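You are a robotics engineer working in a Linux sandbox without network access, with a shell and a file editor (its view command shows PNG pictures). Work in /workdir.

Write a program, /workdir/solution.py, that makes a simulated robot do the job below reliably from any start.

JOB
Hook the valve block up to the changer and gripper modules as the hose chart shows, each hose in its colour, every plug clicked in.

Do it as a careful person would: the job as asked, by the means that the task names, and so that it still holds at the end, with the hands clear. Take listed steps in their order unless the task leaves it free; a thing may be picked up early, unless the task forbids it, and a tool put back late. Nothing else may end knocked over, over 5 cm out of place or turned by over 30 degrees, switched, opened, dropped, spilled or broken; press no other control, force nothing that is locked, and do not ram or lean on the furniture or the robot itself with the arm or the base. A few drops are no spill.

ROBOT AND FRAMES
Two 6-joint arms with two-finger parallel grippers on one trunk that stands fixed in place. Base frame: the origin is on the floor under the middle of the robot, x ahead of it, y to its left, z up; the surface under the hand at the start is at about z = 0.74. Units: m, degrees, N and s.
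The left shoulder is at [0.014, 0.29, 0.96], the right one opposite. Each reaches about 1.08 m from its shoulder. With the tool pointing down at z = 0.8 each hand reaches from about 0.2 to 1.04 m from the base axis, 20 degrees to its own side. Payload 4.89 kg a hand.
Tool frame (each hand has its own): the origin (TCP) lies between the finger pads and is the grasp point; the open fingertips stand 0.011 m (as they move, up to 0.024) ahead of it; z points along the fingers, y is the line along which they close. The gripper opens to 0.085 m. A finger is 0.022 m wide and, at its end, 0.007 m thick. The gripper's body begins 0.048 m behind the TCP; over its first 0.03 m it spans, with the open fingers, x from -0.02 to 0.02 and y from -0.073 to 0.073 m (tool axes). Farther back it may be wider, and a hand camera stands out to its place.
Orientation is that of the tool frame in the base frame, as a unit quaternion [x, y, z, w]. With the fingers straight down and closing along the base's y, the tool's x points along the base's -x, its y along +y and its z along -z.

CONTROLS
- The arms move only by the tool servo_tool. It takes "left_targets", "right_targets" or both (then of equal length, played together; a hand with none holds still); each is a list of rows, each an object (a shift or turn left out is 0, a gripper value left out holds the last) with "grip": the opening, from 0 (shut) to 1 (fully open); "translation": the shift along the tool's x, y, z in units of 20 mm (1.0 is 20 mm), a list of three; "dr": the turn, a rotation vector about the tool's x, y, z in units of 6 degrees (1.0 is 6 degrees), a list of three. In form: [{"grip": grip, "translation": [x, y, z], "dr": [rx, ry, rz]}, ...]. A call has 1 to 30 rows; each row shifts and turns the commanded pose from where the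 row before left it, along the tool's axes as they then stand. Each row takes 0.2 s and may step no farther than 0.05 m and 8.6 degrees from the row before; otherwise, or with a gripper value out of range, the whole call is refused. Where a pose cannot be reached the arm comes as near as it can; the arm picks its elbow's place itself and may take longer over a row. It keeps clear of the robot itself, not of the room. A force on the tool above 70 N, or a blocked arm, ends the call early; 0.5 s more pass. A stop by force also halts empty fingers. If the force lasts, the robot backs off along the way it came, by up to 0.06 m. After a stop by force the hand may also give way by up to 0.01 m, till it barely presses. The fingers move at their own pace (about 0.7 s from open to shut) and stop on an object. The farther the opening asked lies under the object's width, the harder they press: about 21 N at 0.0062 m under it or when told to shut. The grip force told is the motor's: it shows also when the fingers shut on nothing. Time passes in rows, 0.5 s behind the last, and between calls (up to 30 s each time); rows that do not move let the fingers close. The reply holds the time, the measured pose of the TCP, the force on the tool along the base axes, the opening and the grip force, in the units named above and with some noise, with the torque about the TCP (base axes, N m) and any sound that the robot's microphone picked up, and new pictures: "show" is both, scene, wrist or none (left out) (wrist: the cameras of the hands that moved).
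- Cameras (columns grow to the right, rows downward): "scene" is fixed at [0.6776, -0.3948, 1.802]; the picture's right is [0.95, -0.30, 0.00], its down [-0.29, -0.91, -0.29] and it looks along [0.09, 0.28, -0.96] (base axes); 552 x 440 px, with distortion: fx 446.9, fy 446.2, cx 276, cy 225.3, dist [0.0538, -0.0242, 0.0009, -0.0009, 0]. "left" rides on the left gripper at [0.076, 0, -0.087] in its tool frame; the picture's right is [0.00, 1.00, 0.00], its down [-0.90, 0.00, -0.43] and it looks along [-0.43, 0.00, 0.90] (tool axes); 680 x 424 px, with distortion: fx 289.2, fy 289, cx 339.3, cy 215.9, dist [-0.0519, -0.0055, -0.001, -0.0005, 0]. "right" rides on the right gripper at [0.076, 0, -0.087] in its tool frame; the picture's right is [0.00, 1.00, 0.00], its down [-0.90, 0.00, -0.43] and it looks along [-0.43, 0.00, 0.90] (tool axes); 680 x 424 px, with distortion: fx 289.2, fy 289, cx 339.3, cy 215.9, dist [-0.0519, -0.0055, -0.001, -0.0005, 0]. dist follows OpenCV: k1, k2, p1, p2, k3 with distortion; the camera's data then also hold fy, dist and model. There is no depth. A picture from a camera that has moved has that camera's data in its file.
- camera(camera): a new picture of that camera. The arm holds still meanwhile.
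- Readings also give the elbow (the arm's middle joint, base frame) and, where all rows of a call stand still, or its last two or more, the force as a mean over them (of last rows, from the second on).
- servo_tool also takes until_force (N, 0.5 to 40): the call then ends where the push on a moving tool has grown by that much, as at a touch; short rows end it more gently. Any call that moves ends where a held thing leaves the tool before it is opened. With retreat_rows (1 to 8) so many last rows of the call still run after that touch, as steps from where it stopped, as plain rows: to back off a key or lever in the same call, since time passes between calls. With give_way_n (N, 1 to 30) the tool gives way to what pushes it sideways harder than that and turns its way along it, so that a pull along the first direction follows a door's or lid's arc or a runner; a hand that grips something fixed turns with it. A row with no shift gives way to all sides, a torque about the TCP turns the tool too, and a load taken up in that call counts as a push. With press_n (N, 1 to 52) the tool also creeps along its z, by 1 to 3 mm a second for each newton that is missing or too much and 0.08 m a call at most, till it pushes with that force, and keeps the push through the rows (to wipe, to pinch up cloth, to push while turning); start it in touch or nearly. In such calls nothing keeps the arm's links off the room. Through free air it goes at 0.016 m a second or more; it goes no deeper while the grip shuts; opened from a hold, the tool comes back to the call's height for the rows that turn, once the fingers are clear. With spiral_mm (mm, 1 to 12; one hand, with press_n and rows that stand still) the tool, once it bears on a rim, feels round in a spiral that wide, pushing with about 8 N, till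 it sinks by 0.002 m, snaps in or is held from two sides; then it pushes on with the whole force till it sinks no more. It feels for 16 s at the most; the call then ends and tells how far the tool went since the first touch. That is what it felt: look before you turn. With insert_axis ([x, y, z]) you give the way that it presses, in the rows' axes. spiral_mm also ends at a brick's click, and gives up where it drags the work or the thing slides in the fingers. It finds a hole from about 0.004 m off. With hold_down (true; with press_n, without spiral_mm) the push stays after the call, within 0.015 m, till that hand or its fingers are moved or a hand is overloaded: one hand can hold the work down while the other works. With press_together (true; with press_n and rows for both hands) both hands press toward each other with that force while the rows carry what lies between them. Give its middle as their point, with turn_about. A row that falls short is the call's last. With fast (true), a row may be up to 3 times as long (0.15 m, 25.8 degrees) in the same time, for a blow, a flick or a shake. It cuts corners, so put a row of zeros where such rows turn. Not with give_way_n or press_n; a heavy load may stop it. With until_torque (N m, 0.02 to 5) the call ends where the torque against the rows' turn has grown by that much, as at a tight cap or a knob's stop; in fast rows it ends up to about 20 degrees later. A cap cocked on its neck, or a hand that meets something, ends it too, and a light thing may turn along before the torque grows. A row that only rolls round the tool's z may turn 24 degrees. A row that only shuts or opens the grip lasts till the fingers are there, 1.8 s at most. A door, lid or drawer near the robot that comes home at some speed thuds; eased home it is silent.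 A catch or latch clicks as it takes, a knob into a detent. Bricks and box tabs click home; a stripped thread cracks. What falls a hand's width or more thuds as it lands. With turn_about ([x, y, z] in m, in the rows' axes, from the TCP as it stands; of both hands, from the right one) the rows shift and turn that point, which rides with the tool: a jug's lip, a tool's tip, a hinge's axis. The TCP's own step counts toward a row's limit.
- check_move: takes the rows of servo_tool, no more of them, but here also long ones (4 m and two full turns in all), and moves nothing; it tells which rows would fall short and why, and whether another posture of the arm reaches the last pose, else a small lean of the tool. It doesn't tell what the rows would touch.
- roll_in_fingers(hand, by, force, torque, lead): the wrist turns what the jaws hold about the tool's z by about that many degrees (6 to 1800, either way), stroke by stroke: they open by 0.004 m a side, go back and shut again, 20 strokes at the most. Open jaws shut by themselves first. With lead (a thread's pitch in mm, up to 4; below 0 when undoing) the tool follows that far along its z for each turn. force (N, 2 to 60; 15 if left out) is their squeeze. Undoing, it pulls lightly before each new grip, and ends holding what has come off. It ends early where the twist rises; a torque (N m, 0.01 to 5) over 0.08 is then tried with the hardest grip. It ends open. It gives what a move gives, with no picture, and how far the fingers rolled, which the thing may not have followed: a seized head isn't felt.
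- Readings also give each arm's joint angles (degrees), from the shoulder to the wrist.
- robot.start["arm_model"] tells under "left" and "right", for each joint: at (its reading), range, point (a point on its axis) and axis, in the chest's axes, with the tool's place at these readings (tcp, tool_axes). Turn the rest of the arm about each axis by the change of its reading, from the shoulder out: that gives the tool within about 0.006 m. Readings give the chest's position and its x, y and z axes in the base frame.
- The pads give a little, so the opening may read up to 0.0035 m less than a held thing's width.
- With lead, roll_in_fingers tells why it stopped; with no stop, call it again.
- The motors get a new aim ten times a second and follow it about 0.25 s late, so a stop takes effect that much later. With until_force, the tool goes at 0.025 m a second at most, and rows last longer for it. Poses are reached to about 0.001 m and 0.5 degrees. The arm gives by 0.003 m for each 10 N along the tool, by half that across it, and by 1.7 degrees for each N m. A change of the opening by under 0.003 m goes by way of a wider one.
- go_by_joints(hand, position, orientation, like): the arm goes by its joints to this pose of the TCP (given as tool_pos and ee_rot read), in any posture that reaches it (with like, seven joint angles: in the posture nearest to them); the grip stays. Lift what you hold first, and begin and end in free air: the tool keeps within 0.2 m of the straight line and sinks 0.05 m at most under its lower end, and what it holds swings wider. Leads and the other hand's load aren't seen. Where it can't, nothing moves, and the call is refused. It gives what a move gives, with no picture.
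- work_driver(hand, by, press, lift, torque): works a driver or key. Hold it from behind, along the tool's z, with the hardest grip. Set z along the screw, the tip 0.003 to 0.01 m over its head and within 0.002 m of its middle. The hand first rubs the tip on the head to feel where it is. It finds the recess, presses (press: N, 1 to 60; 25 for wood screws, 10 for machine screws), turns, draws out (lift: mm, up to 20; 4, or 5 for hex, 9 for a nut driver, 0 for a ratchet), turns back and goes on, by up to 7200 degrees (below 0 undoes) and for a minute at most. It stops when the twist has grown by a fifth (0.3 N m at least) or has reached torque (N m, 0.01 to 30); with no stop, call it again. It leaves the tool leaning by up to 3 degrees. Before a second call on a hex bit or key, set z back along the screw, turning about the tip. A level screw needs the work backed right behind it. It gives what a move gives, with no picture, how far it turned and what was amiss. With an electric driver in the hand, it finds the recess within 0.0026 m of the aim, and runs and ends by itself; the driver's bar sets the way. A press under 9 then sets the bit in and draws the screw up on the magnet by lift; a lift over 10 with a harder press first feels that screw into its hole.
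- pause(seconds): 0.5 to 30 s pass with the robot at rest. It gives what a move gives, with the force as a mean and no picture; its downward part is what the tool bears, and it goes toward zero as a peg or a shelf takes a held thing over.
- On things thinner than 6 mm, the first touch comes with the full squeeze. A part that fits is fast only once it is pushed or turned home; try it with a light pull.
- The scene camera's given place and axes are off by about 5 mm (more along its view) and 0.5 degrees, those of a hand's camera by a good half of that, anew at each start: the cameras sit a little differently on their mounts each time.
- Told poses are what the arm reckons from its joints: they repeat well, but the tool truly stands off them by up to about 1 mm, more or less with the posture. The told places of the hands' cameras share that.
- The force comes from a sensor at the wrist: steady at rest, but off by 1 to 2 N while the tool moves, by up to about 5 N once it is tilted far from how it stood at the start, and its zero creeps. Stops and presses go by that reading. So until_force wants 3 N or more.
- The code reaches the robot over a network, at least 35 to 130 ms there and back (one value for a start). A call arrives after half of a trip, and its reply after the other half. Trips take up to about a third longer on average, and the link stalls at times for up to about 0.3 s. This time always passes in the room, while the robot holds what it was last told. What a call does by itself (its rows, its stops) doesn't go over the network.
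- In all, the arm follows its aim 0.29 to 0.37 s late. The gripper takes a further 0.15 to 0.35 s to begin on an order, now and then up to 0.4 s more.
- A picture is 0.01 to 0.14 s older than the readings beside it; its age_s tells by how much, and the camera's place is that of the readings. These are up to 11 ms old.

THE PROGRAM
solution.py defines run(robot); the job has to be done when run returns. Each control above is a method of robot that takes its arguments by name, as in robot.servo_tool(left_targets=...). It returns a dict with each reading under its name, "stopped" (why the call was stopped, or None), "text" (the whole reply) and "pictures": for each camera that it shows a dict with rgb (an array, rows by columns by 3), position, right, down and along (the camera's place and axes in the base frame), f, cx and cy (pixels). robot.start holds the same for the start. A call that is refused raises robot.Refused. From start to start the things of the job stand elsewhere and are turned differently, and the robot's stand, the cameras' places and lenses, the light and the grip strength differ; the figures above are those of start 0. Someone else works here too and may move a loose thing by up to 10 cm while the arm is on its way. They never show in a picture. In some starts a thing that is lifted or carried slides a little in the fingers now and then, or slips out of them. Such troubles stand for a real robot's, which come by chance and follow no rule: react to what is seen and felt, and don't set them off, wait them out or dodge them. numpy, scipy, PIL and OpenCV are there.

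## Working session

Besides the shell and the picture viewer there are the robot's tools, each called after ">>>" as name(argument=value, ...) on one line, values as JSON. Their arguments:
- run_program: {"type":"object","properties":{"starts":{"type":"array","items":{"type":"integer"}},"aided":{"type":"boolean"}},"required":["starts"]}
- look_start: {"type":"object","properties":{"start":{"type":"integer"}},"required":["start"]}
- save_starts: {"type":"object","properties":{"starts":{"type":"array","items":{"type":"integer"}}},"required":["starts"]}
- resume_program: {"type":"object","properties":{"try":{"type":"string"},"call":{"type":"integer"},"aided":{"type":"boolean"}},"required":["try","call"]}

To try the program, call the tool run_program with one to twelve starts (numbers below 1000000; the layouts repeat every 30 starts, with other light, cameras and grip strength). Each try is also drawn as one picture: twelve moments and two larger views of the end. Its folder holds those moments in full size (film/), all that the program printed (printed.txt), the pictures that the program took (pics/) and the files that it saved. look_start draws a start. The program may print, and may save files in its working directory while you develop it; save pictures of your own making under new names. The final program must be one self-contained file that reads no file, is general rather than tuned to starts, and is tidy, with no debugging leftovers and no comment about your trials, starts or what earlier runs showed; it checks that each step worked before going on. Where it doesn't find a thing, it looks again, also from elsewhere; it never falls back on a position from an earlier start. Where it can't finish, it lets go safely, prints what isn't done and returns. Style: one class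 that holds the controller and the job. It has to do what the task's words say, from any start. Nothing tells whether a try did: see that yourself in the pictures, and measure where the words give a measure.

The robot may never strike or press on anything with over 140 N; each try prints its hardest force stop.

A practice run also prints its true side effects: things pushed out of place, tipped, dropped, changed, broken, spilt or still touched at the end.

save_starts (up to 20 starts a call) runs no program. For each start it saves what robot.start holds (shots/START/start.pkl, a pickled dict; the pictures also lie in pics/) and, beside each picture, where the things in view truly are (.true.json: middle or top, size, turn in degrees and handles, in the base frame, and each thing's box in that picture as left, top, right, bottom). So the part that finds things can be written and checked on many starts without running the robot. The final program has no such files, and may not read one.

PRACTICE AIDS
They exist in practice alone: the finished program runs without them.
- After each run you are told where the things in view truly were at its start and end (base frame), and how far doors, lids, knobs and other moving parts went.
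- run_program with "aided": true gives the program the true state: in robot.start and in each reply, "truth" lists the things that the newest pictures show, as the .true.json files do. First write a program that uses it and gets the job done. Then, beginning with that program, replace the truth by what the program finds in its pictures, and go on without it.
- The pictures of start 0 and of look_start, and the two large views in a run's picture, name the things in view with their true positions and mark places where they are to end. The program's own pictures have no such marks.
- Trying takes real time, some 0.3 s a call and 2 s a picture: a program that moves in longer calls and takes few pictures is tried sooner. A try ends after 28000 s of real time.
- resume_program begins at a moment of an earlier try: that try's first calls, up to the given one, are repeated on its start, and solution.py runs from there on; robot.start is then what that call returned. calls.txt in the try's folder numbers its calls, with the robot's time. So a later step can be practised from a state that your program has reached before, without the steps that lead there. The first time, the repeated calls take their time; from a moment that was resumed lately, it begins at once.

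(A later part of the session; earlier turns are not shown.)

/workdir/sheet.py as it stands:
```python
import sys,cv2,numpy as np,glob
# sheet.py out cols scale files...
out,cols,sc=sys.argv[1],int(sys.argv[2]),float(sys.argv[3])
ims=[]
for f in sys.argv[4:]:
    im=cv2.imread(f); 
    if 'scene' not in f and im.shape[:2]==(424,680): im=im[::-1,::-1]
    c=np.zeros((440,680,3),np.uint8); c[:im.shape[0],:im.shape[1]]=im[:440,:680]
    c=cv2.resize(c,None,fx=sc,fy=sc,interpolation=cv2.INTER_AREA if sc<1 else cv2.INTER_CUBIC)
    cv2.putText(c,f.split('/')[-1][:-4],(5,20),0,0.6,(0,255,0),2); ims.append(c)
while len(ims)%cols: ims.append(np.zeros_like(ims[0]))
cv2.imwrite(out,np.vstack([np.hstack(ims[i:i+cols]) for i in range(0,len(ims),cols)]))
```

View /workdir/tmp/a.png

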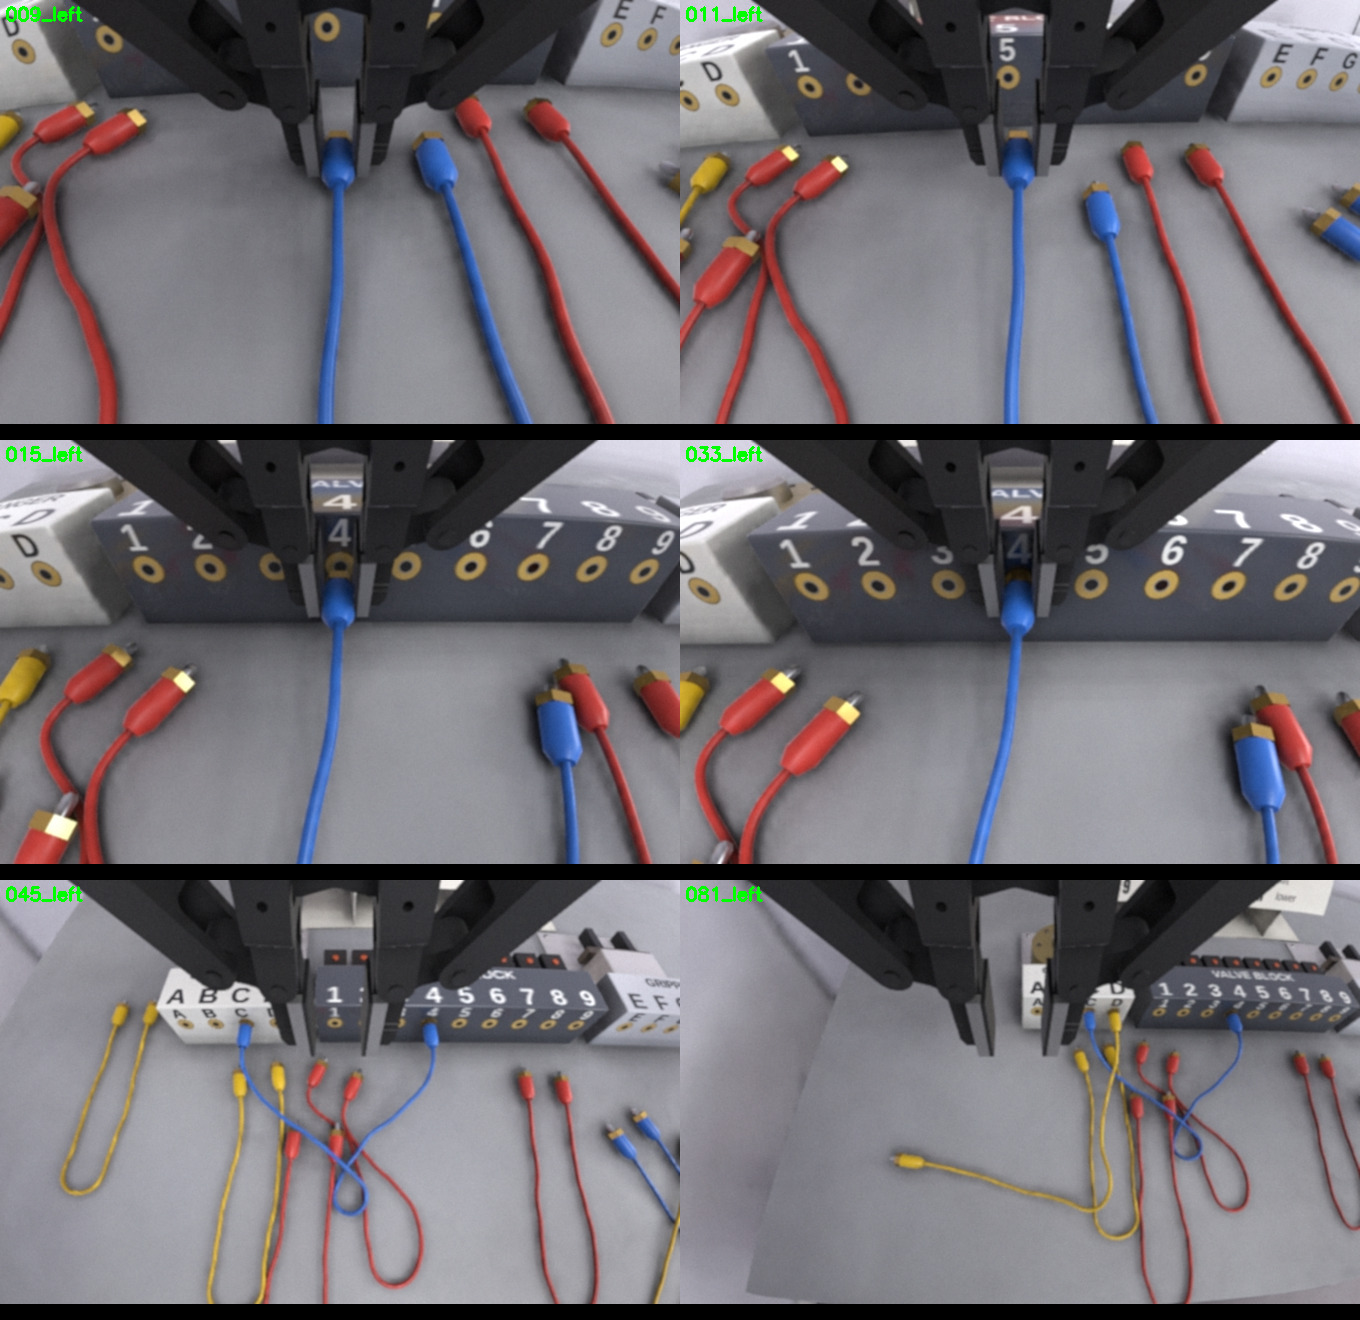

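```bash
cd /workdir && python - <<'E'
import cv2,numpy as np
def crop(f,x,y,w=110,h=110,S=4):
    im=cv2.imread(f)[::-1,::-1]
    return cv2.resize(im[y-h//2:y+h//2,x-w//2:x+w//2],None,fx=S,fy=S,interpolation=cv2.INTER_CUBIC)
a=[crop('runs/004_start0/pics/015_left.png',339,150),crop('runs/004_start0/pics/015_left.png',160,260),crop('runs/004_start0/pics/033_left.png',590,310)]
b=[crop('runs/007_start1/pics/011_left.png',265,315),crop('runs/007_start1/pics/011_left.png',420,315),crop('runs/007_start21/pics/011_left.png',300,320)]
cv2.imwrite('tmp/a.png',np.vstack([np.hstack(a),np.hstack(b)]))
E
cat runs/005_start0/calls.txt | head -20
```

```text
1 2.9 s servo_tool
2 4.2 s servo_tool
3 5.5 s servo_tool
4 8.2 s servo_tool
5 9.7 s servo_tool
6 11.1 s servo_tool
7 12.3 s servo_tool
8 13.7 s servo_tool
9 15.0 s servo_tool
10 16.3 s servo_tool
11 19.2 s servo_tool
12 20.5 s servo_tool
13 22.2 s servo_tool
14 23.7 s servo_tool
15 25.5 s servo_tool
16 26.6 s servo_tool
17 28.0 s servo_tool
18 28.1 s camera
19 28.1 s camera
20 28.2 s camera
```

View /workdir/tmp/a.png

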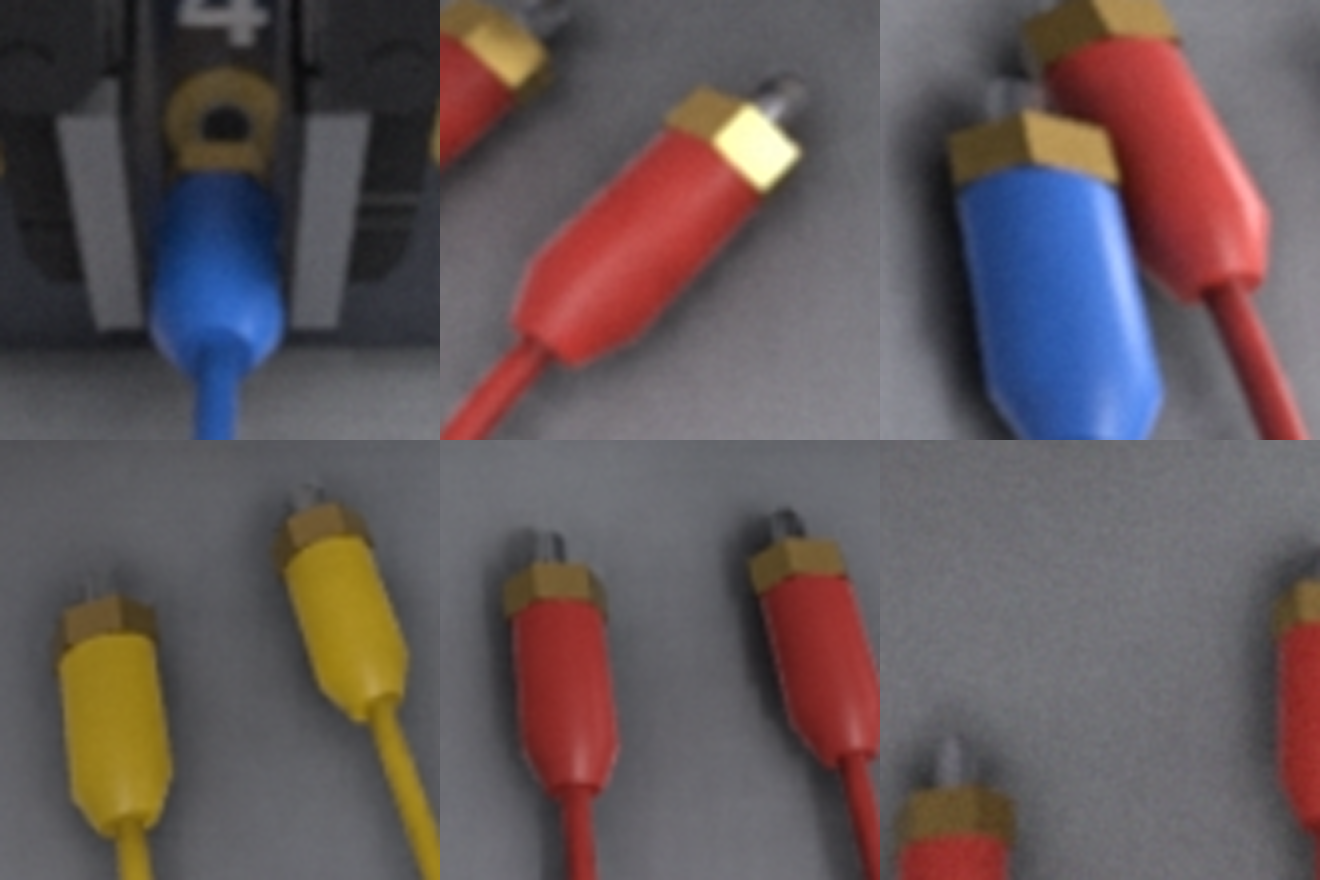

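```bash
cd /workdir && grep -h -i "reach\|meet" runs/*/printed.txt | cut -c1-420 | head -12; grep -h "snap\|pop" runs/00[456]*/printed.txt | cut -c1-330 | head -8; python - <<'E'
import pickle,numpy as np
from scipy.spatial.transform import Rotation as Rot
for i in range(30):
    s=pickle.load(open(f'/workdir/shots/{i}/start.pkl','rb'))
    o=[]
    for h in('left','right'):
        e=(Rot.from_quat(s[h+'_ee_rot'])*Rot.from_quat([0,1,0,0]).inv()).as_euler('ZYX',degrees=True)
        o.append(f"{np.round(s[h+'_tool_pos'],2)} {e.round(0)} {np.round(s[h+'_joint angles']).astype(int)}")
    print(i,*o)
E
```

```text
l [0.6465 0.1377 0.9854] err [ 20.9 101.4   5.4] 35.12 F [0.8, -0.6, -2.1] op 0.0853 0.0  t 28.8 ['left hand out of reach, approached as far as the arm can: row 8 (row 8: the arm would meet the other arm; short by 0.014 m and 5.0 degrees)']
r [0.5961 0.1695 0.86  ] err [-17.9   5.7 -91.4] 0.05 F [-0.3, -0.4, -0.1] op 0.0031 40.6  t 29.7 ['right hand out of reach, approached as far as the arm can: row 1 (row 1: the arm would meet the other arm; short by 0.02 m and 0.0 degrees)']
r [0.6718 0.1436 1.06  ] err [ -93.5   31.7 -291.4] 0.05 F [-0.4, -0.9, 0.0] op 0.0031 40.8  t 30.7 ['right hand out of reach, approached as far as the arm can: row 1 (row 1: the arm would meet the other arm; short by 0.024 m and 0.0 degrees)']
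l [0.6465 0.1377 0.9854] err [ 3.7 16.1 -0.5] 5.63 F [-0.3, 1.7, 1.0] op 0.0853 0.1  t 29.2 ['left hand out of reach, approached as far as the arm can: row 12 (row 12: the arm would meet the other arm; short by 0.017 m and 6.0 degrees)']
r [0.5825 0.1095 0.86  ] err [-17.3   0.5 -85.2] 0.16 F [-0.1, 0.0, -1.0] op 0.0036 23.3  t 30.2 ['right hand out of reach, approached as far as the arm can: row 1 (row 1: the arm would meet the other arm; short by 0.014 m and 0.0 degrees)']
r [0.6625 0.107  1.06  ] err [ -97.4    3.1 -285.1] 0.16 F [-0.2, 0.0, -0.6] op 0.0036 23.0  t 31.3 ['right hand out of reach, approached as far as the arm can: row 1 (row 1: the arm would meet the other arm; short by 0.024 m and 0.0 degrees)']
l [0.6465 0.1377 0.9854] err [ 27.6 132.6   7.6] 45.44 F [2.1, 0.6, -0.4] op 0.0853 0.1  t 27.1 ['left hand out of reach, approached as far as the arm can: row 7 (row 7: the arm would meet the other arm; short by 0.022 m and 8.0 degrees)']
r [0.6088 0.1886 0.86  ] err [-17.5   8.9 -92.3] 0.33 F [0.3, -0.5, 0.3] op 0.0031 26.6  t 27.9 ['right hand out of reach, approached as far as the arm can: row 1 (row 1: the arm would meet the other arm; short by 0.021 m and 0.0 degrees)']
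r [0.6809 0.1539 1.06  ] err [ -89.6   43.5 -292.5] 0.33 F [-0.1, -0.2, 0.4] op 0.0031 27.1  t 28.9 ['right hand out of reach, approached as far as the arm can: row 1 (row 1: the arm would meet the other arm; short by 0.024 m and 0.0 degrees)']
["left joints allow a turn about the tool's z of: [190.0, -150.0]", 'heard: snap'] [-0.25, -0.06, -0.3]
l [0.8907 0.     0.8004] err [-4.2 -0.4  1.2] 0.6 F [-14.9, 2.3, 2.4] op 0.014 20.2  t 19.2 ['heard: snap']
l [0.8907 0.2045 0.8004] err [-4.5 -0.4  1.3] 0.68 F [-14.7, 0.7, 2.8] op 0.014 20.5  t 42.1 ['heard: snap']
l [0.8907 0.1695 0.8004] err [-5.1 -0.1  0.9] 1.03 F [-14.9, -0.5, 0.2] op 0.014 21.0  t 84.0 ['heard: snap']
heard: snap
l [0.8801 0.0353 0.8047] err [-0.1  0.3 -0.3] 0.16 F [-0.6, -0.7, -0.3] op 0.0137 20.8  t 117.2 ['heard: pop']
0 [0.55 0.1  1.1 ] [0. 0. 0.] [19 10  0 85 96 90 20] [ 0.65 -0.36  1.07] [ 0. -0. -0.] [ -7  12   0  88 100  90  -7]
1 [0.65 0.2  1.02] [0. 0. 0.] [  8  19   0  86 105  90   8] [ 0.67 -0.41  1.1 ] [0. 0. 0.] [-12  15   0  80  95  90 -12]
2 [0.64 0.19 1.02] [0. 0. 0.] [ 10  18   0  87 106  90  10] [ 0.67 -0.3   1.02] [0. 0. 0.] [ -2  18   0  88 106  90  -2]
3 [0.52 0.22 1.08] [0. 0. 0.] [  8  -1   0 100  99  90   8] [ 0.58 -0.23  1.02] [0. 0. 0.] [  6   9   0  98 107  90   6]
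4 [0.66 0.31 1.07] [0. 0. 0.] [-2 14  0 84 98 90 -2] [ 0.67 -0.18  1.  ] [0. 0. 0.] [ 10  23   0  82 105  90  10]
5 [0.61 0.27 1.1 ] [0. 0. 0.] [ 2  8  0 87 95 90  2] [ 0.5  -0.24  1.08] [0. 0. 0.] [  5  -4   0 104 100  90   5]
6 [0.66 0.27 1.06] [ 0.  0. -0.] [  2  16   0  83 100  90   2] [ 0.53 -0.19  1.1 ] [0. 0. 0.] [11  2  0 94 96 90 11]
7 [0.56 0.29 1.03] [0. 0. 0.] [ -1   3   0 103 107  90  -1] [ 0.6  -0.32  1.01] [0. 0. 0.] [ -4   8   0 100 109  90  -4]
8 [0.58 0.17 1.07] [0. 0. 0.] [ 12  10   0  90 100  90  12] [ 0.62 -0.35  1.1 ] [0. 0. 0.] [-6  8  0 88 96 90 -6]
9 [0.66 0.2  1.06] [0. 0. 0.] [ 8 19  0 80 99 90  8] [ 0.49 -0.27  1.11] [0. 0. 0.] [  2  -7   0 101  94  90   2]
10 [0.67 0.18 1.02] [-0. -0.  0.] [ 10  23   0  80 103  90  10] [ 0.55 -0.25  1.06] [0. 0. 0.] [  4   2   0 100 102  90   4]
11 [0.51 0.22 1.1 ] [0. 0. 0.] [ 8 -2  0 98 96 90  8] [ 0.68 -0.3   1.05] [0. 0. 0.] [ -1  18   0  83 101  90  -1]
12 [0.55 0.1  1.04] [0. 0. 0.] [ 20  12   0  91 103  90  20] [ 0.57 -0.37  1.07] [ 0. -0. -0.] [ -9   1   0  99 100  90  -9]
13 [0.54 0.14 1.11] [-0.  0. -0.] [16  7  0 88 95 90 16] [ 0.54 -0.29  1.05] [0. 0. 0.] [  0   0   0 104 104  90   0]
14 [0.58 0.15 1.08] [0. 0. 0.] [14 11  0 86 97 90 14] [ 0.54 -0.33  1.05] [ 0.  0. -0.] [ -6  -2   0 106 104  90  -6]
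15 [0.54 0.15 1.09] [0. 0. 0.] [15  6  0 92 98 90 15] [ 0.68 -0.4   1.03] [0. 0. 0.] [-11  17   0  87 104  90 -11]
16 [0.56 0.25 1.09] [ 0. -0.  0.] [ 4  3  0 95 98 90  4] [ 0.5  -0.32  1.1 ] [0. 0. 0.] [ -4  -7   0 103  96  90  -4]
17 [0.52 0.21 1.07] [0. 0. 0.] [ 10   1   0 100 101  90  10] [ 0.52 -0.2   1.1 ] [0. 0. 0.] [11  1  0 95 96 90 11]
18 [0.52 0.2  1.09] [0. 0. 0.] [10  1  0 97 98 90 10] [ 0.57 -0.31  1.07] [0. 0. 0.] [ -3   3   0  98 101  90  -3]
19 [0.48 0.28 1.09] [0. 0. 0.] [  0  -9   0 106  97  90   0] [ 0.65 -0.23  1.04] [0. 0. 0.] [  6  17   0  85 102  90   6]
20 [0.61 0.19 1.06] [0. 0. 0.] [ 10  13   0  87 100  90  10] [ 0.54 -0.25  1.07] [0. 0. 0.] [  4   0   0  99 100  90   4]
21 [0.67 0.27 1.01] [0. 0. 0.] [  2  19   0  87 106  90   2] [ 0.68 -0.27  1.03] [0. 0. 0.] [  1  19   0  84 103  90   1]
22 [0.54 0.13 1.09] [0. 0. 0.] [17  8  0 89 97 90 17] [ 0.59 -0.28  1.09] [0. 0. 0.] [ 1  6  0 92 98 90  1]
23 [0.62 0.24 1.06] [0. 0. 0.] [  4  12   0  89 101  90   5] [ 0.69 -0.3   1.01] [0. 0. 0.] [ -1  20   0  85 105  90  -1]
24 [0.66 0.27 1.06] [ 0. -0.  0.] [  1  16   0  84 100  90   1] [ 0.51 -0.23  1.11] [0. 0. 0.] [ 7 -2  0 97 95 90  7]
25 [0.53 0.17 1.05] [0. 0. 0.] [ 14   6   0  99 104  90  14] [ 0.62 -0.31  1.11] [ 0. -0. -0.] [-2  8  0 87 95 90 -2]
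26 [0.6  0.22 1.02] [0. 0. 0.] [  7  12   0  96 107  90   7] [ 0.54 -0.31  1.07] [0. 0. 0.] [ -3  -2   0 103 101  90  -3]
27 [0.68 0.25 1.02] [0. 0. 0.] [  4  20   0  84 104  90   4] [ 0.64 -0.31  1.03] [0. 0. 0.] [ -2  14   0  91 104  90  -2]
28 [0.53 0.19 1.11] [-0. -0. -0.] [12  2  0 93 95 90 12] [ 0.61 -0.38  1.05] [ 0. -0. -0.] [-10   7   0  96 103  90 -10]
29 [0.63 0.24 1.05] [0. 0. 0.] [  5  13   0  90 103  90   5] [ 0.53 -0.19  1.04] [0. 0. 0.] [ 11   3   0 102 106  90  11]
```

```bash
mkdir -p /workdir/parts && cd /workdir && cat > parts/00_head.py <<'E'
"""Hooks the valve block up to the changer and gripper modules as the hose chart shows.

The hand cameras find the ports, read the chart and trace the hoses. Each hose is then
plugged in end by end; hoses that would get buried under finished ones are laid aside first.

A pose is [x, y, z, yaw, tilt, roll] of the TCP: with all angles zero the fingers point down,
and tilt swings their tips forward, in the direction of yaw.
"""
from functools import lru_cache
from itertools import combinations, permutations, product
from types import SimpleNamespace as Record

import cv2
import numpy as np
from scipy.optimize import least_squares, linear_sum_assignment
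from scipy.spatial import cKDTree
from scipy.spatial.transform import Rotation

SIDE = {"left": 1, "right": -1}
COLOURS = ("red", "yellow", "blue")
BRASS = 3                                       # colour map that follows those of COLOURS
AHEAD, LEFT, UP = np.eye(3)

BENCH = 0.74
CAMERA = np.array([0.076, 0.0, -0.087])         # hand camera in the tool frame
CLEAR_ROWS = 236                                # picture rows that the fingers never cover
HEEL = np.array([0.011, 0.0, 0.024])            # lowest corner of a tilted fingertip

HOSE_LENGTH = 0.44
PLUG_RADIUS = 0.007
PLUG_HALF = 0.021                               # from a plug's middle to its tip or tail
SEATED = 0.014                                  # from a seated plug's middle to the face


class HoseJob:
    """Controller of both arms, and the job that they do."""

    def __init__(self, robot):
        self.robot = robot
        self.state = robot.start
        self.aim = {hand: np.zeros(6) for hand in SIDE}
        self.aim = {hand: self.pose(hand) for hand in SIDE}
        self.mount = {hand: np.zeros(6) for hand in SIDE}
        self.white = {}
        self.random = np.random.default_rng(0)
        self.heard = ""
E
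cat > parts/10_motion.py <<'E'

    # ------------------------------------------------------------------ motion

    @staticmethod
    def attitude(pose):
        """Rotation of the tool frame in a pose."""
        turn = Rotation.from_euler("ZYX", [pose[3], -pose[4], pose[5]], degrees=True)
        return turn * Rotation.from_quat([0, 1, 0, 0])

    @staticmethod
    def heading(yaw, pitch=0.0):
        """Unit vectors for angles in degrees."""
        yaw, pitch = np.broadcast_arrays(np.radians(yaw), np.radians(pitch))
        return np.stack([np.cos(yaw) * np.cos(pitch), np.sin(yaw) * np.cos(pitch),
                         np.sin(pitch)], -1)

    @staticmethod
    def wrap(angle):
        return (angle + 180) % 360 - 180

    @staticmethod
    def shifted(pose, shift):
        return np.r_[pose[:3] + shift, pose[3:]]

    def placed(self, point, place, yaw, tilt, roll=0.0):
        """Pose that puts a point of the tool frame at a place."""
        pose = np.r_[place, yaw, tilt, roll]
        return self.shifted(pose, -self.attitude(pose).apply(point))

    def pose(self, hand):
        """Measured pose, its yaw counted on from that of the aim."""
        turn = Rotation.from_quat(self.state[f"{hand}_ee_rot"]) * self.attitude(np.zeros(6)).inv()
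        yaw, pitch, roll = turn.as_euler("ZYX", degrees=True)
        yaw = self.aim[hand][3] + self.wrap(yaw - self.aim[hand][3])
        return np.r_[self.state[f"{hand}_tool_pos"], yaw, -pitch, roll]

    def force(self, hand):
        return np.array(self.state[f"{hand}_force"], float)

    def opening(self, hand):
        return self.state[f"{hand}_opening"]

    def reaches(self, hand, pose):
        """Whether the arm gets to a pose with its elbow still bent and its wrist in range."""
        along = self.attitude(pose).apply(UP)
        wrist = pose[:3] - 0.242 * along - [0.06, 0.42 * SIDE[hand], 0.96]
        radius = np.hypot(*wrist[:2])
        if radius < 0.3:
            return False
        azimuth = np.degrees(np.arctan2(wrist[1], wrist[0]) + SIDE[hand] * np.arcsin(0.134 / radius))
        link = np.cross(along, self.heading(azimuth + 90))
        fore = wrist - 0.1 * link / np.linalg.norm(link)
        stretch = np.hypot(fore @ self.heading(azimuth), fore[2])
        return stretch < 0.806 and abs(pose[3] - azimuth) < 165

    def rows(self, start, path, step):
        """Rows of servo_tool that lead from a pose through further ones."""
        rows = []
        for end in path:
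            count = int(np.ceil(max(np.linalg.norm(end[:3] - start[:3]) / step,
                                    np.abs(end[3:] - start[3:]).sum() / 8.4, 1)))
            poses = np.linspace(start, end, count + 1)
            for here, there in zip(poses, poses[1:]):
                back = self.attitude(here).inv()
                turn = (back * self.attitude(there)).as_rotvec(degrees=True)
                rows.append({"translation": (back.apply(there[:3] - here[:3]) / 0.02).tolist(),
                             "dr": (turn / 6).tolist()})
            start = end
        return rows

    def servo(self, rows, **options):
        """Plays rows for one hand or both; tells whether they ran to their end."""
        count = max(map(len, rows.values()))
        self.heard = ""
        for first in range(0, count, 30):
            part = {f"{hand}_targets": (own + [{}] * (count - len(own)))[first:first + 30]
                    for hand, own in rows.items()}
            self.state = self.robot.servo_tool(**part, **options)
            self.heard += str(self.state.get("heard") or "")
            if self.state["stopped"] or "out of reach" in self.state["text"]:
                self.aim.update({hand: self.pose(hand) for hand in rows})
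                return False
        return True

    def move(self, paths, grip=None, step=0.045, rest=0, **options):
        """Takes hands through their poses; raises RuntimeError if one doesn't get there."""
        rows = {hand: self.rows(self.aim[hand], path, step) + [{} for _ in range(rest)]
                for hand, path in paths.items()}
        if grip is not None:
            for own in rows.values():
                own[0]["grip"] = grip
        if not self.servo(rows, **options):
            raise RuntimeError(f"a move ended early: {self.state['stopped'] or 'out of reach'}")
        for hand, path in paths.items():
            self.aim[hand] = np.array(path[-1], float)
            error = self.pose(hand) - self.aim[hand]
            if np.linalg.norm(error[:3]) > 0.015:
                self.aim[hand] += error
                raise RuntimeError("a hand ended off its aim")
            if np.linalg.norm(self.force(hand)) < 3.5:
                self.aim[hand] += 0.5 * error

    def go(self, hand, *path, **options):
        self.move({hand: path}, **options)

    def set_grip(self, hand, grip):
        self.servo({hand: [{"grip": grip}]})

    @staticmethod
    def rest_pose(hand):
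        return np.array([0.46, 0.60 * SIDE[hand], 1.05, 0, 0, 0])

    def make_room(self, hand):
        """Sends the other arm to its rest."""
        other = next(name for name in SIDE if name != hand)
        if np.linalg.norm(self.aim[other][:3] - self.rest_pose(other)[:3]) > 0.02:
            self.go(other, self.rest_pose(other))
E
cat > parts/20_camera.py <<'E'

    # ---------------------------------------------------------------- pictures

    def look(self, paths, grip=None):
        """Moves the hands and gives a picture from each."""
        self.move(paths, grip=grip, rest=1, show="wrist")
        return {hand: self.shot(hand, self.state["pictures"][hand]) for hand in paths}

    def look_from(self, hand, *path, grip=None):
        return self.look({hand: path}, grip)[hand]

    def shot(self, hand, picture):
        """A picture with its camera, corrected for the way that sits on its mount."""
        axes = Rotation.from_matrix([picture[name] for name in ("right", "down", "along")])
        shot = Record(hand=hand, rgb=picture["rgb"].astype(np.float32), maps=None,
                      eye=np.array(picture["position"], float), axes=axes.as_matrix(),
                      focus=np.array([picture["f"], picture.get("fy", picture["f"])]),
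                      centre=np.array([picture["cx"], picture["cy"]]),
                      dist=np.array(picture.get("dist", np.zeros(5)), float))
        return self.remounted(shot, self.mount[hand])

    @staticmethod
    def remounted(shot, mount):
        """The shot with its camera shifted and turned in its own axes."""
        return Record(**{**vars(shot), "eye": shot.eye + mount[:3] @ shot.axes,
                         "axes": Rotation.from_rotvec(mount[3:]).as_matrix() @ shot.axes})

    @staticmethod
    def project(shot, points):
        """Pixels at which points show."""
        seen = (points - shot.eye) @ shot.axes.T
        depth = np.maximum(seen[..., 2], 1e-4)
        x, y = seen[..., 0] / depth, seen[..., 1] / depth
        if shot.dist.any():
            k1, k2, p1, p2, k3 = shot.dist
            r2 = np.minimum(x * x + y * y, 3.0)
            scale = 1 + r2 * (k1 + r2 * (k2 + r2 * k3)) + 2 * (p1 * y + p2 * x)
            x, y = x * scale + p2 * r2, y * scale + p1 * r2
        return np.stack([x, y], -1) * shot.focus + shot.centre

    @staticmethod
    def locate(view, pixels):
        """Points of a rectified view's plane that show at pixels."""
        return view.origin + np.asarray(pixels, float) @ view.axes[:2] * view.pitch

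    @staticmethod
    def sample(image, pixels):
        """Interpolated values of an image at pixels, zero outside it."""
        flat = np.float32(pixels).reshape(-1, 2)
        grid = np.resize(flat, (-(-len(flat) // 512), 512, 2))
        values = cv2.remap(image, grid, None, cv2.INTER_LINEAR)
        tail = image.shape[2:]
        return values.reshape((-1,) + tail)[:len(flat)].reshape(np.shape(pixels)[:-1] + tail)

    def rectify(self, shots, middle, across, down, size, pitch):
        """Shots from one place joined into the view of a plane, pitch metres to the pixel."""
        axes = np.array([across, down, np.cross(across, down)], float)
        origin = middle - np.array(size) / 2 @ axes[:2]
        eye = np.mean([shot.eye for shot in shots], axis=0)
        corner = axes @ (origin - eye)
        view = Record(hand=shots[0].hand, eye=eye, axes=axes, dist=np.zeros(5), maps=None,
                      focus=np.full(2, corner[2] / pitch), centre=-corner[:2] / pitch,
                      origin=origin, pitch=pitch)
        columns, rows = (np.arange(round(length / pitch)) for length in size)
        points = self.locate(view, np.dstack(np.meshgrid(columns, rows)))
        total, weights = 0, 0
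        for shot in shots:
            pixels = np.float32(self.project(shot, points))
            u, v = pixels[..., 0], pixels[..., 1]
            inside = np.minimum(np.minimum(u, shot.rgb.shape[1] - 1 - u), np.minimum(v, CLEAR_ROWS - v))
            weight = np.clip(inside, 0, 12)
            colours = cv2.remap(shot.rgb, pixels, None, cv2.INTER_CUBIC, borderMode=cv2.BORDER_REPLICATE)
            total, weights = total + colours * weight[..., None], weights + weight
        view.seen = weights > 0
        view.rgb = np.clip(total / np.maximum(weights, 1e-6)[..., None], 0, 255)
        return view
E
cat > dbg_base.py <<'E'


import pickle as _pk, time as _time
class _Rec:
    def __init__(s, r):
        s._r = r; s.start = r.start; s.Refused = r.Refused; s.log = [('start', {}, s._strip(r.start))]
    def _strip(s, d):
        d = dict(d)
        if d.get('pictures'): d['pictures'] = {k: {a: b for a, b in v.items() if a != 'rgb'} for k, v in d['pictures'].items()}
        return d
    def __getattr__(s, name):
        f = getattr(s._r, name)
        def call(**kw):
            out = f(**kw); s.log.append((name, kw, s._strip(out)))
            if len(s.log) % 20 == 0: s.save()
            return out
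        return call
    def save(s): _pk.dump(s.log, open('log.pkl', 'wb'))
E
cat > mk.py <<'E'
import sys,glob
src=''.join(open(f).read() for f in sorted(glob.glob('/workdir/parts/*.py')))
open('/workdir/job.py','w').write(src)
for f in sys.argv[1:]: src+=open(f).read()
if len(sys.argv)>1 and sys.argv[1]=='/dev/null' or len(sys.argv)>1: open('/workdir/solution.py','w').write(src)
compile(src,'x','exec')
E
cat > dbg_data.py <<'E'
def run(robot):
    r=_Rec(robot); j=HoseJob(r)
    def aimed(at,dist,yaw,elev,beta=14,side=0):
        eye=np.array(at)-dist*j.heading(yaw,-elev)+side*j.heading(yaw+90)
        return j.placed(CAMERA,eye,yaw,90-elev-beta)
    j.make_room('left')
    j.look_from('left',aimed([0.9,0,0.78],0.44,0,22),grip=1)
    j.look_from('left',aimed([0.9,0,0.78],0.44,0,45))
    p0=j.pose('left'); j.state=r.pause(seconds=0.6); print('settle',np.round(j.pose('left')-p0,4))
    for eye,tilt in(([0.84,0,1.0],65),([0.88,0.06,1.0],72)):
        p=j.placed(CAMERA,eye,0,tilt); print(j.reaches('left',p)); j.look_from('left',p)
    for h in SIDE:
        j.make_room(h); s=SIDE[h]
        at=[0.908,0.15*s,0.78]
        for d,yaw,elev,beta in((.26,0,30,14),(.26,38,40,14),(.26,-38,40,14),(.26,0,58,20),(.26,0,45,-3)):
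            p=aimed(at,d,yaw,elev,beta)
            if not j.reaches(h,p): print('no',h,p); continue
            j.look_from(h,p)
        for y in(0.25,0.05):
            j.look_from(h,aimed([0.908,y*s,0.78],0.18,0,45,20))
        p0=j.pose(h); j.state=r.pause(seconds=0.6); print('settle',np.round(j.pose(h)-p0,4), np.round(p0-aimed([0.908,y*s,0.78],0.18,0,45,20),4))
    j.go('right',j.placed(CAMERA,[0.68,-0.25,1.10],0,14))
    for t in(14,-18):
        j.look({h:[j.placed(CAMERA,[0.68,0.25*SIDE[h],1.10],0,t)] for h in SIDE})
    r.save()
E
python mk.py dbg_base.py dbg_data.py && echo ok
```

```text
ok
```

>>> run_program(starts=[0,2,5,8,11,14], aided=true)

```text
start 0: the program ran to its end; ended at 57 s after 26 calls; force stops 0; side effects: none; picture: runs/008_start0/film.png
truly, at the start (base frame, m): blue hose middle [0.677, -0.047, 0.743]; blue plug middle [0.808, -0.036, 0.747], turned -94.0 degrees; blue plug middle [0.804, -0.079, 0.747], turned -94.0 degrees; red hose middle [0.651, 0.137, 0.743]; red plug middle [0.782, 0.148, 0.747], turned -95.0 degrees; red plug middle [0.778, 0.104, 0.747], turned -95.0 degrees; yellow hose middle [0.823, 0.37, 0.743]; yellow plug middle [0.953, 0.394, 0.747], turned -89.0 degrees; yellow plug middle [0.953, 0.349, 0.747], turned -89.0 degrees; blue hose middle [0.791, -0.513, 0.743]; blue plug middle [0.901, -0.439, 0.747], turned -66.0 degrees; blue plug middle [0.919, -0.479, 0.747], turned -66.0 degrees; red hose middle [0.741, 0.073, 0.743]; red plug middle [0.862, 0.125, 0.747], turned -112.0 degrees; red plug middle [0.845, 0.084, 0.747], turned -112.0 degrees; yellow hose middle [0.726, 0.187, 0.743]
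truly, at the end (base frame, m): blue hose middle [0.677, -0.047, 0.743]; blue plug middle [0.808, -0.036, 0.747], turned -94.0 degrees; blue plug middle [0.804, -0.079, 0.747], turned -94.0 degrees; red hose middle [0.651, 0.137, 0.743]; red plug middle [0.782, 0.148, 0.747], turned -95.0 degrees; red plug middle [0.778, 0.104, 0.747], turned -95.0 degrees; yellow hose middle [0.823, 0.37, 0.743]; yellow plug middle [0.953, 0.394, 0.747], turned -89.0 degrees; yellow plug middle [0.953, 0.349, 0.747], turned -89.0 degrees; blue hose middle [0.791, -0.513, 0.743]; blue plug middle [0.901, -0.439, 0.747], turned -66.0 degrees; blue plug middle [0.919, -0.479, 0.747], turned -66.0 degrees; red hose middle [0.741, 0.073, 0.743]; red plug middle [0.862, 0.125, 0.747], turned -112.0 degrees; red plug middle [0.845, 0.084, 0.747], turned -112.0 degrees; yellow hose middle [0.726, 0.187, 0.743]
settle [ 0.     -0.0001  0.     -0.093  -0.0001 -0.093 ]
True
True
settle [ 0.000e+00  5.000e-04  5.000e-04  2.750e-02  1.000e-04 -1.235e-01] [ 0.     -0.0003 -0.0006 -0.0549  0.0699  0.247 ]
settle [ 0.     -0.0002  0.0002  0.      0.      0.    ] [ 0.0011  0.     -0.0003  0.0275  0.07   -0.1235]

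start 2: the program ran to its end; ended at 56 s after 26 calls; force stops 0; side effects: none; picture: runs/008_start2/film.png
truly, at the start (base frame, m): blue hose middle [0.708, -0.001, 0.743]; blue plug middle [0.836, 0.027, 0.747], turned -87.0 degrees; blue plug middle [0.838, -0.017, 0.747], turned -87.0 degrees; red hose middle [0.684, 0.208, 0.745]; red plug middle [0.816, 0.199, 0.747], turned -99.0 degrees; red plug middle [0.804, 0.156, 0.747], turned -103.0 degrees; yellow hose middle [0.806, 0.413, 0.743]; yellow plug middle [0.935, 0.441, 0.747], turned -87.0 degrees; yellow plug middle [0.937, 0.397, 0.747], turned -87.0 degrees; blue hose middle [0.619, -0.321, 0.743]; blue plug middle [0.75, -0.312, 0.747], turned -96.0 degrees; blue plug middle [0.746, -0.356, 0.747], turned -96.0 degrees; red hose middle [0.709, 0.108, 0.743]; red plug middle [0.84, 0.12, 0.747], turned -95.0 degrees; red plug middle [0.837, 0.076, 0.747], turned -95.0 degrees; yellow hose middle [0.621, 0.228, 0.743]
truly, at the end (base frame, m): blue hose middle [0.708, -0.001, 0.743]; blue plug middle [0.836, 0.027, 0.747], turned -87.0 degrees; blue plug middle [0.838, -0.017, 0.747], turned -87.0 degrees; red hose middle [0.684, 0.208, 0.745]; red plug middle [0.816, 0.199, 0.747], turned -99.0 degrees; red plug middle [0.804, 0.156, 0.747], turned -103.0 degrees; yellow hose middle [0.806, 0.413, 0.743]; yellow plug middle [0.935, 0.441, 0.747], turned -87.0 degrees; yellow plug middle [0.937, 0.397, 0.747], turned -87.0 degrees; blue hose middle [0.619, -0.321, 0.743]; blue plug middle [0.75, -0.312, 0.747], turned -96.0 degrees; blue plug middle [0.746, -0.356, 0.747], turned -96.0 degrees; red hose middle [0.709, 0.108, 0.743]; red plug middle [0.84, 0.12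, 0.747], turned -95.0 degrees; red plug middle [0.837, 0.076, 0.747], turned -95.0 degrees; yellow hose middle [0.621, 0.228, 0.743]
settle [-1.000e-04 -1.000e-04 -1.000e-04  0.000e+00  1.104e-01  0.000e+00]
True
True
settle [ 4.000e-04  6.000e-04  1.000e-04  1.235e-01  0.000e+00 -2.730e-02] [-0.0002 -0.0006 -0.0003 -0.1235 -0.0419  0.0273]
settle [-1.000e-04  0.000e+00 -1.000e-04 -2.730e-02  1.000e-04  1.235e-01] [ 0.000e+00 -2.000e-04 -2.000e-04  5.460e-02 -4.200e-02 -2.469e-01]

start 5: the program ran to its end; ended at 57 s after 26 calls; force stops 0; side effects: none; picture: runs/008_start5/film.png
truly, at the start (base frame, m): blue hose middle [0.704, 0.026, 0.744]; blue plug middle [0.835, 0.03, 0.747], turned -98.0 degrees; blue plug middle [0.829, -0.014, 0.747], turned -102.0 degrees; red hose middle [0.709, 0.208, 0.744]; red plug middle [0.839, 0.201, 0.747], turned -105.0 degrees; red plug middle [0.83, 0.157, 0.747], turned -105.0 degrees; yellow hose middle [0.618, 0.369, 0.743]; yellow plug middle [0.749, 0.38, 0.747], turned -95.0 degrees; yellow plug middle [0.745, 0.336, 0.747], turned -95.0 degrees; blue hose middle [0.772, -0.403, 0.743]; blue plug middle [0.902, -0.385, 0.747], turned -92.0 degrees; blue plug middle [0.901, -0.429, 0.747], turned -92.0 degrees; red hose middle [0.695, 0.104, 0.743]; red plug middle [0.825, 0.116, 0.747], turned -94.0 degrees; red plug middle [0.822, 0.072, 0.747], turned -94.0 degrees; yellow hose middle [0.661, 0.271, 0.743]
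truly, at the end (base frame, m): blue hose middle [0.704, 0.026, 0.744]; blue plug middle [0.835, 0.03, 0.747], turned -98.0 degrees; blue plug middle [0.829, -0.014, 0.747], turned -102.0 degrees; red hose middle [0.709, 0.208, 0.744]; red plug middle [0.839, 0.201, 0.747], turned -105.0 degrees; red plug middle [0.83, 0.157, 0.747], turned -105.0 degrees; yellow hose middle [0.618, 0.369, 0.743]; yellow plug middle [0.749, 0.38, 0.747], turned -95.0 degrees; yellow plug middle [0.745, 0.336, 0.747], turned -95.0 degrees; blue hose middle [0.772, -0.403, 0.743]; blue plug middle [0.902, -0.385, 0.747], turned -92.0 degrees; blue plug middle [0.901, -0.429, 0.747], turned -92.0 degrees; red hose middle [0.695, 0.104, 0.743]; red plug middle [0.825, 0.116, 0.747], turned -94.0 degrees; red plug middle [0.822, 0.072, 0.747], turned -94.0 degrees; yellow hose middle [0.661, 0.271, 0.743]
settle [ 0.000e+00  0.000e+00  2.000e-04  7.120e-02 -3.622e-01 -2.572e-01]
True
True
settle [ 1.00e-04  1.00e-04  2.00e-04  1.51e-01 -2.00e-04 -1.51e-01] [-0.0003 -0.0003 -0.      0.      0.07    0.    ]
settle [ 0.000e+00 -1.000e-04  0.000e+00  9.590e-02  1.118e-01  9.630e-02] [ 1.000e-04  8.000e-04 -4.000e-04 -2.469e-01 -4.200e-02  5.460e-02]

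start 8: the program ran to its end; ended at 55 s after 26 calls; force stops 0; side effects: none; picture: runs/008_start8/film.png
truly, at the start (base frame, m): blue hose middle [0.723, 0.025, 0.743]; blue plug middle [0.853, 0.071, 0.747], turned -74.0 degrees; blue plug middle [0.847, 0.026, 0.747], turned -79.0 degrees; red hose middle [0.678, 0.185, 0.743]; red plug middle [0.798, 0.239, 0.747], turned -78.0 degrees; red plug middle [0.807, 0.2, 0.747], turned -75.0 degrees; yellow hose middle [0.766, 0.456, 0.743]; yellow plug middle [0.897, 0.469, 0.747], turned -94.0 degrees; yellow plug middle [0.894, 0.425, 0.747], turned -94.0 degrees; blue hose middle [0.762, -0.368, 0.743]; blue plug middle [0.891, -0.339, 0.747], turned -87.0 degrees; blue plug middle [0.893, -0.383, 0.747], turned -87.0 degrees; red hose middle [0.657, 0.141, 0.744]; red plug middle [0.786, 0.144, 0.747], turned -93.0 degrees; red plug middle [0.784, 0.105, 0.747], turned -98.0 degrees; yellow hose middle [0.666, 0.308, 0.743]
truly, at the end (base frame, m): blue hose middle [0.723, 0.025, 0.743]; blue plug middle [0.853, 0.071, 0.747], turned -74.0 degrees; blue plug middle [0.847, 0.026, 0.747], turned -79.0 degrees; red hose middle [0.678, 0.185, 0.743]; red plug middle [0.798, 0.239, 0.747], turned -78.0 degrees; red plug middle [0.807, 0.2, 0.747], turned -75.0 degrees; yellow hose middle [0.766, 0.456, 0.743]; yellow plug middle [0.894, 0.425, 0.747], turned -94.0 degrees; blue hose middle [0.762, -0.368, 0.743]; blue plug middle [0.891, -0.339, 0.747], turned -87.0 degrees; blue plug middle [0.893, -0.383, 0.747], turned -87.0 degrees; red hose middle [0.657, 0.141, 0.744]; red plug middle [0.786, 0.144, 0.747], turned -93.0 degrees; red plug middle [0.784, 0.105, 0.747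], turned -98.0 degrees; yellow hose middle [0.666, 0.308, 0.743]; yellow plug middle [0.796, 0.327, 0.747], turned -91.0 degrees
settle [ 0.000e+00 -1.000e-04  0.000e+00 -2.000e-04  1.104e-01  0.000e+00]
True
True
settle [ 0.      0.0002 -0.0001  0.      0.      0.    ] [-1.000e-04 -6.000e-04 -7.000e-04 -2.760e-02  1.819e-01  1.236e-01]
settle [-1.000e-04  1.000e-04  3.000e-04  1.239e-01  1.116e-01 -2.770e-02] [ 6.00e-04  4.00e-04  2.00e-04  5.49e-02  6.99e-02 -2.47e-01]

start 11: the program ran to its end; ended at 60 s after 26 calls; force stops 0; side effects: none; picture: runs/008_start11/film.png
truly, at the start (base frame, m): blue hose middle [0.708, 0.094, 0.743]; blue plug middle [0.835, 0.128, 0.747], turned -85.0 degrees; blue plug middle [0.839, 0.084, 0.747], turned -85.0 degrees; red hose middle [0.632, 0.205, 0.744]; red plug middle [0.766, 0.237, 0.747], turned -88.0 degrees; red plug middle [0.757, 0.178, 0.747], turned -85.0 degrees; yellow hose middle [0.728, 0.454, 0.743]; yellow plug middle [0.843, 0.519, 0.747], turned -70.0 degrees; yellow plug middle [0.858, 0.477, 0.747], turned -70.0 degrees; blue hose middle [0.648, -0.205, 0.743]; blue plug middle [0.777, -0.23, 0.747], turned -110.0 degrees; blue plug middle [0.762, -0.271, 0.747], turned -110.0 degrees; red hose middle [0.728, 0.174, 0.743]; red plug middle [0.849, 0.223, 0.747], turned -82.0 degrees; red plug middle [0.859, 0.18, 0.747], turned -78.0 degrees; yellow hose middle [0.651, 0.327, 0.743]
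truly, at the end (base frame, m): blue hose middle [0.708, 0.094, 0.743]; blue plug middle [0.835, 0.128, 0.747], turned -85.0 degrees; blue plug middle [0.839, 0.084, 0.747], turned -85.0 degrees; red hose middle [0.632, 0.205, 0.744]; red plug middle [0.766, 0.237, 0.747], turned -88.0 degrees; red plug middle [0.757, 0.178, 0.747], turned -85.0 degrees; yellow hose middle [0.728, 0.454, 0.743]; yellow plug middle [0.843, 0.519, 0.747], turned -70.0 degrees; yellow plug middle [0.858, 0.477, 0.747], turned -70.0 degrees; blue hose middle [0.648, -0.205, 0.743]; blue plug middle [0.777, -0.23, 0.747], turned -110.0 degrees; blue plug middle [0.762, -0.271, 0.747], turned -110.0 degrees; red hose middle [0.728, 0.174, 0.743]; red plug middle [0.849, 0.223, 0.747], turned -82.0 degrees; red plug middle [0.859, 0.18, 0.747], turned -78.0 degrees; yellow hose middle [0.651, 0.327, 0.743]
settle [ 1.000e-04  0.000e+00 -1.000e-04 -2.000e-04  1.411e-01  2.000e-04]
True
True
settle [0.0001 0.0003 0.     0.     0.     0.    ] [-1.000e-04 -1.000e-03 -1.000e-04  9.610e-02 -1.784e-01  9.610e-02]
settle [-0.0003  0.0001  0.0003  0.      0.      0.    ] [ 0.0008 -0.0003 -0.0003  0.2465 -0.1786 -0.0542]

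start 14: the program ran to its end; ended at 62 s after 26 calls; force stops 0; side effects: none; picture: runs/008_start14/film.png
truly, at the start (base frame, m): blue hose middle [0.686, -0.109, 0.743]; blue plug middle [0.815, -0.085, 0.747], turned -89.0 degrees; blue plug middle [0.816, -0.129, 0.747], turned -89.0 degrees; red hose middle [0.644, 0.096, 0.744]; red plug middle [0.763, 0.073, 0.747], turned -115.0 degrees; red plug middle [0.768, 0.034, 0.747], turned -110.0 degrees; yellow hose middle [0.692, 0.293, 0.743]; yellow plug middle [0.823, 0.298, 0.747], turned -97.0 degrees; yellow plug middle [0.818, 0.255, 0.747], turned -97.0 degrees; blue hose middle [0.79, -0.588, 0.743]; blue plug middle [0.88, -0.493, 0.747], turned -53.0 degrees; blue plug middle [0.907, -0.528, 0.747], turned -53.0 degrees; red hose middle [0.733, -0.001, 0.743]; red plug middle [0.862, 0.036, 0.747], turned -93.0 degrees; red plug middle [0.859, -0.008, 0.747], turned -93.0 degrees; yellow hose middle [0.634, 0.149, 0.744]
truly, at the end (base frame, m): blue hose middle [0.686, -0.109, 0.743]; blue plug middle [0.815, -0.085, 0.747], turned -89.0 degrees; blue plug middle [0.816, -0.129, 0.747], turned -89.0 degrees; red hose middle [0.644, 0.096, 0.744]; red plug middle [0.763, 0.073, 0.747], turned -115.0 degrees; red plug middle [0.768, 0.034, 0.747], turned -110.0 degrees; yellow hose middle [0.692, 0.293, 0.743]; yellow plug middle [0.823, 0.298, 0.747], turned -97.0 degrees; yellow plug middle [0.818, 0.255, 0.747], turned -97.0 degrees; blue hose middle [0.79, -0.588, 0.743]; blue plug middle [0.88, -0.493, 0.747], turned -53.0 degrees; blue plug middle [0.907, -0.528, 0.747], turned -53.0 degrees; red hose middle [0.733, -0.001, 0.743]; red plug middle [0.862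, 0.036, 0.747], turned -93.0 degrees; red plug middle [0.859, -0.008, 0.747], turned -93.0 degrees; yellow hose middle [0.634, 0.149, 0.744]
settle [ 1.000e-04  0.000e+00  0.000e+00  3.610e-02 -2.000e-04 -1.291e-01]
True
True
settle [-0.0001  0.0001  0.      0.      0.      0.    ] [ 0.0007  0.001  -0.      0.2466 -0.0667 -0.0545]
settle [0.     0.     0.0001 0.     0.     0.    ] [-1.000e-04 -1.100e-03  4.000e-04 -1.235e-01  7.000e-02  2.750e-02]
```

```bash
cd /workdir && ls runs/008_start5 runs/008_start5/pics | tr '\n' ' '; python sheet.py tmp/a.png 3 0.75 runs/008_start5/pics/{002,003,006,008,009,010,011,012,014}_left.png runs/008_start11/pics/{002,003,006}_left.png
```

```text
runs/008_start5: calls.txt film film.png log.pkl pics printed.txt solution.py  runs/008_start5/pics: 000_left.json 000_left.png 000_right.json 000_right.png 000_scene.json 000_scene.png 002_left.json 002_left.png 003_left.json 003_left.png 006_left.json 006_left.png 007_left.json 007_left.png 008_left.json 008_left.png 010_left.json 010_left.png 011_left.json 011_left.png 013_left.json 013_left.png 014_left.json 014_left.png 015_left.json 015_left.png 017_left.json 017_left.png 021_right.json 021_right.png 022_right.json 022_right.png 024_right.json 024_right.png 025_right.json 025_right.png 027_right.json 027_right.png 028_right.json 028_right.png 029_right.json 029_right.png 033_left.json 033_left.png 033_right.json 033_right.png 035_left.json 035_left.png 035_right.json 035_right.png [ WARN:0@0.091] global loadsave.cpp:275 findDecoder imread_('runs/008_start5/pics/009_left.png'): can't open/read file: check file path/integrity
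Traceback (most recent call last):
  File "/workdir/sheet.py", line 7, in <module>
    if 'scene' not in f and im.shape[:2]==(424,680): im=im[::-1,::-1]
                            ^^^^^^^^
AttributeError: 'NoneType' object has no attribute 'shape'
```

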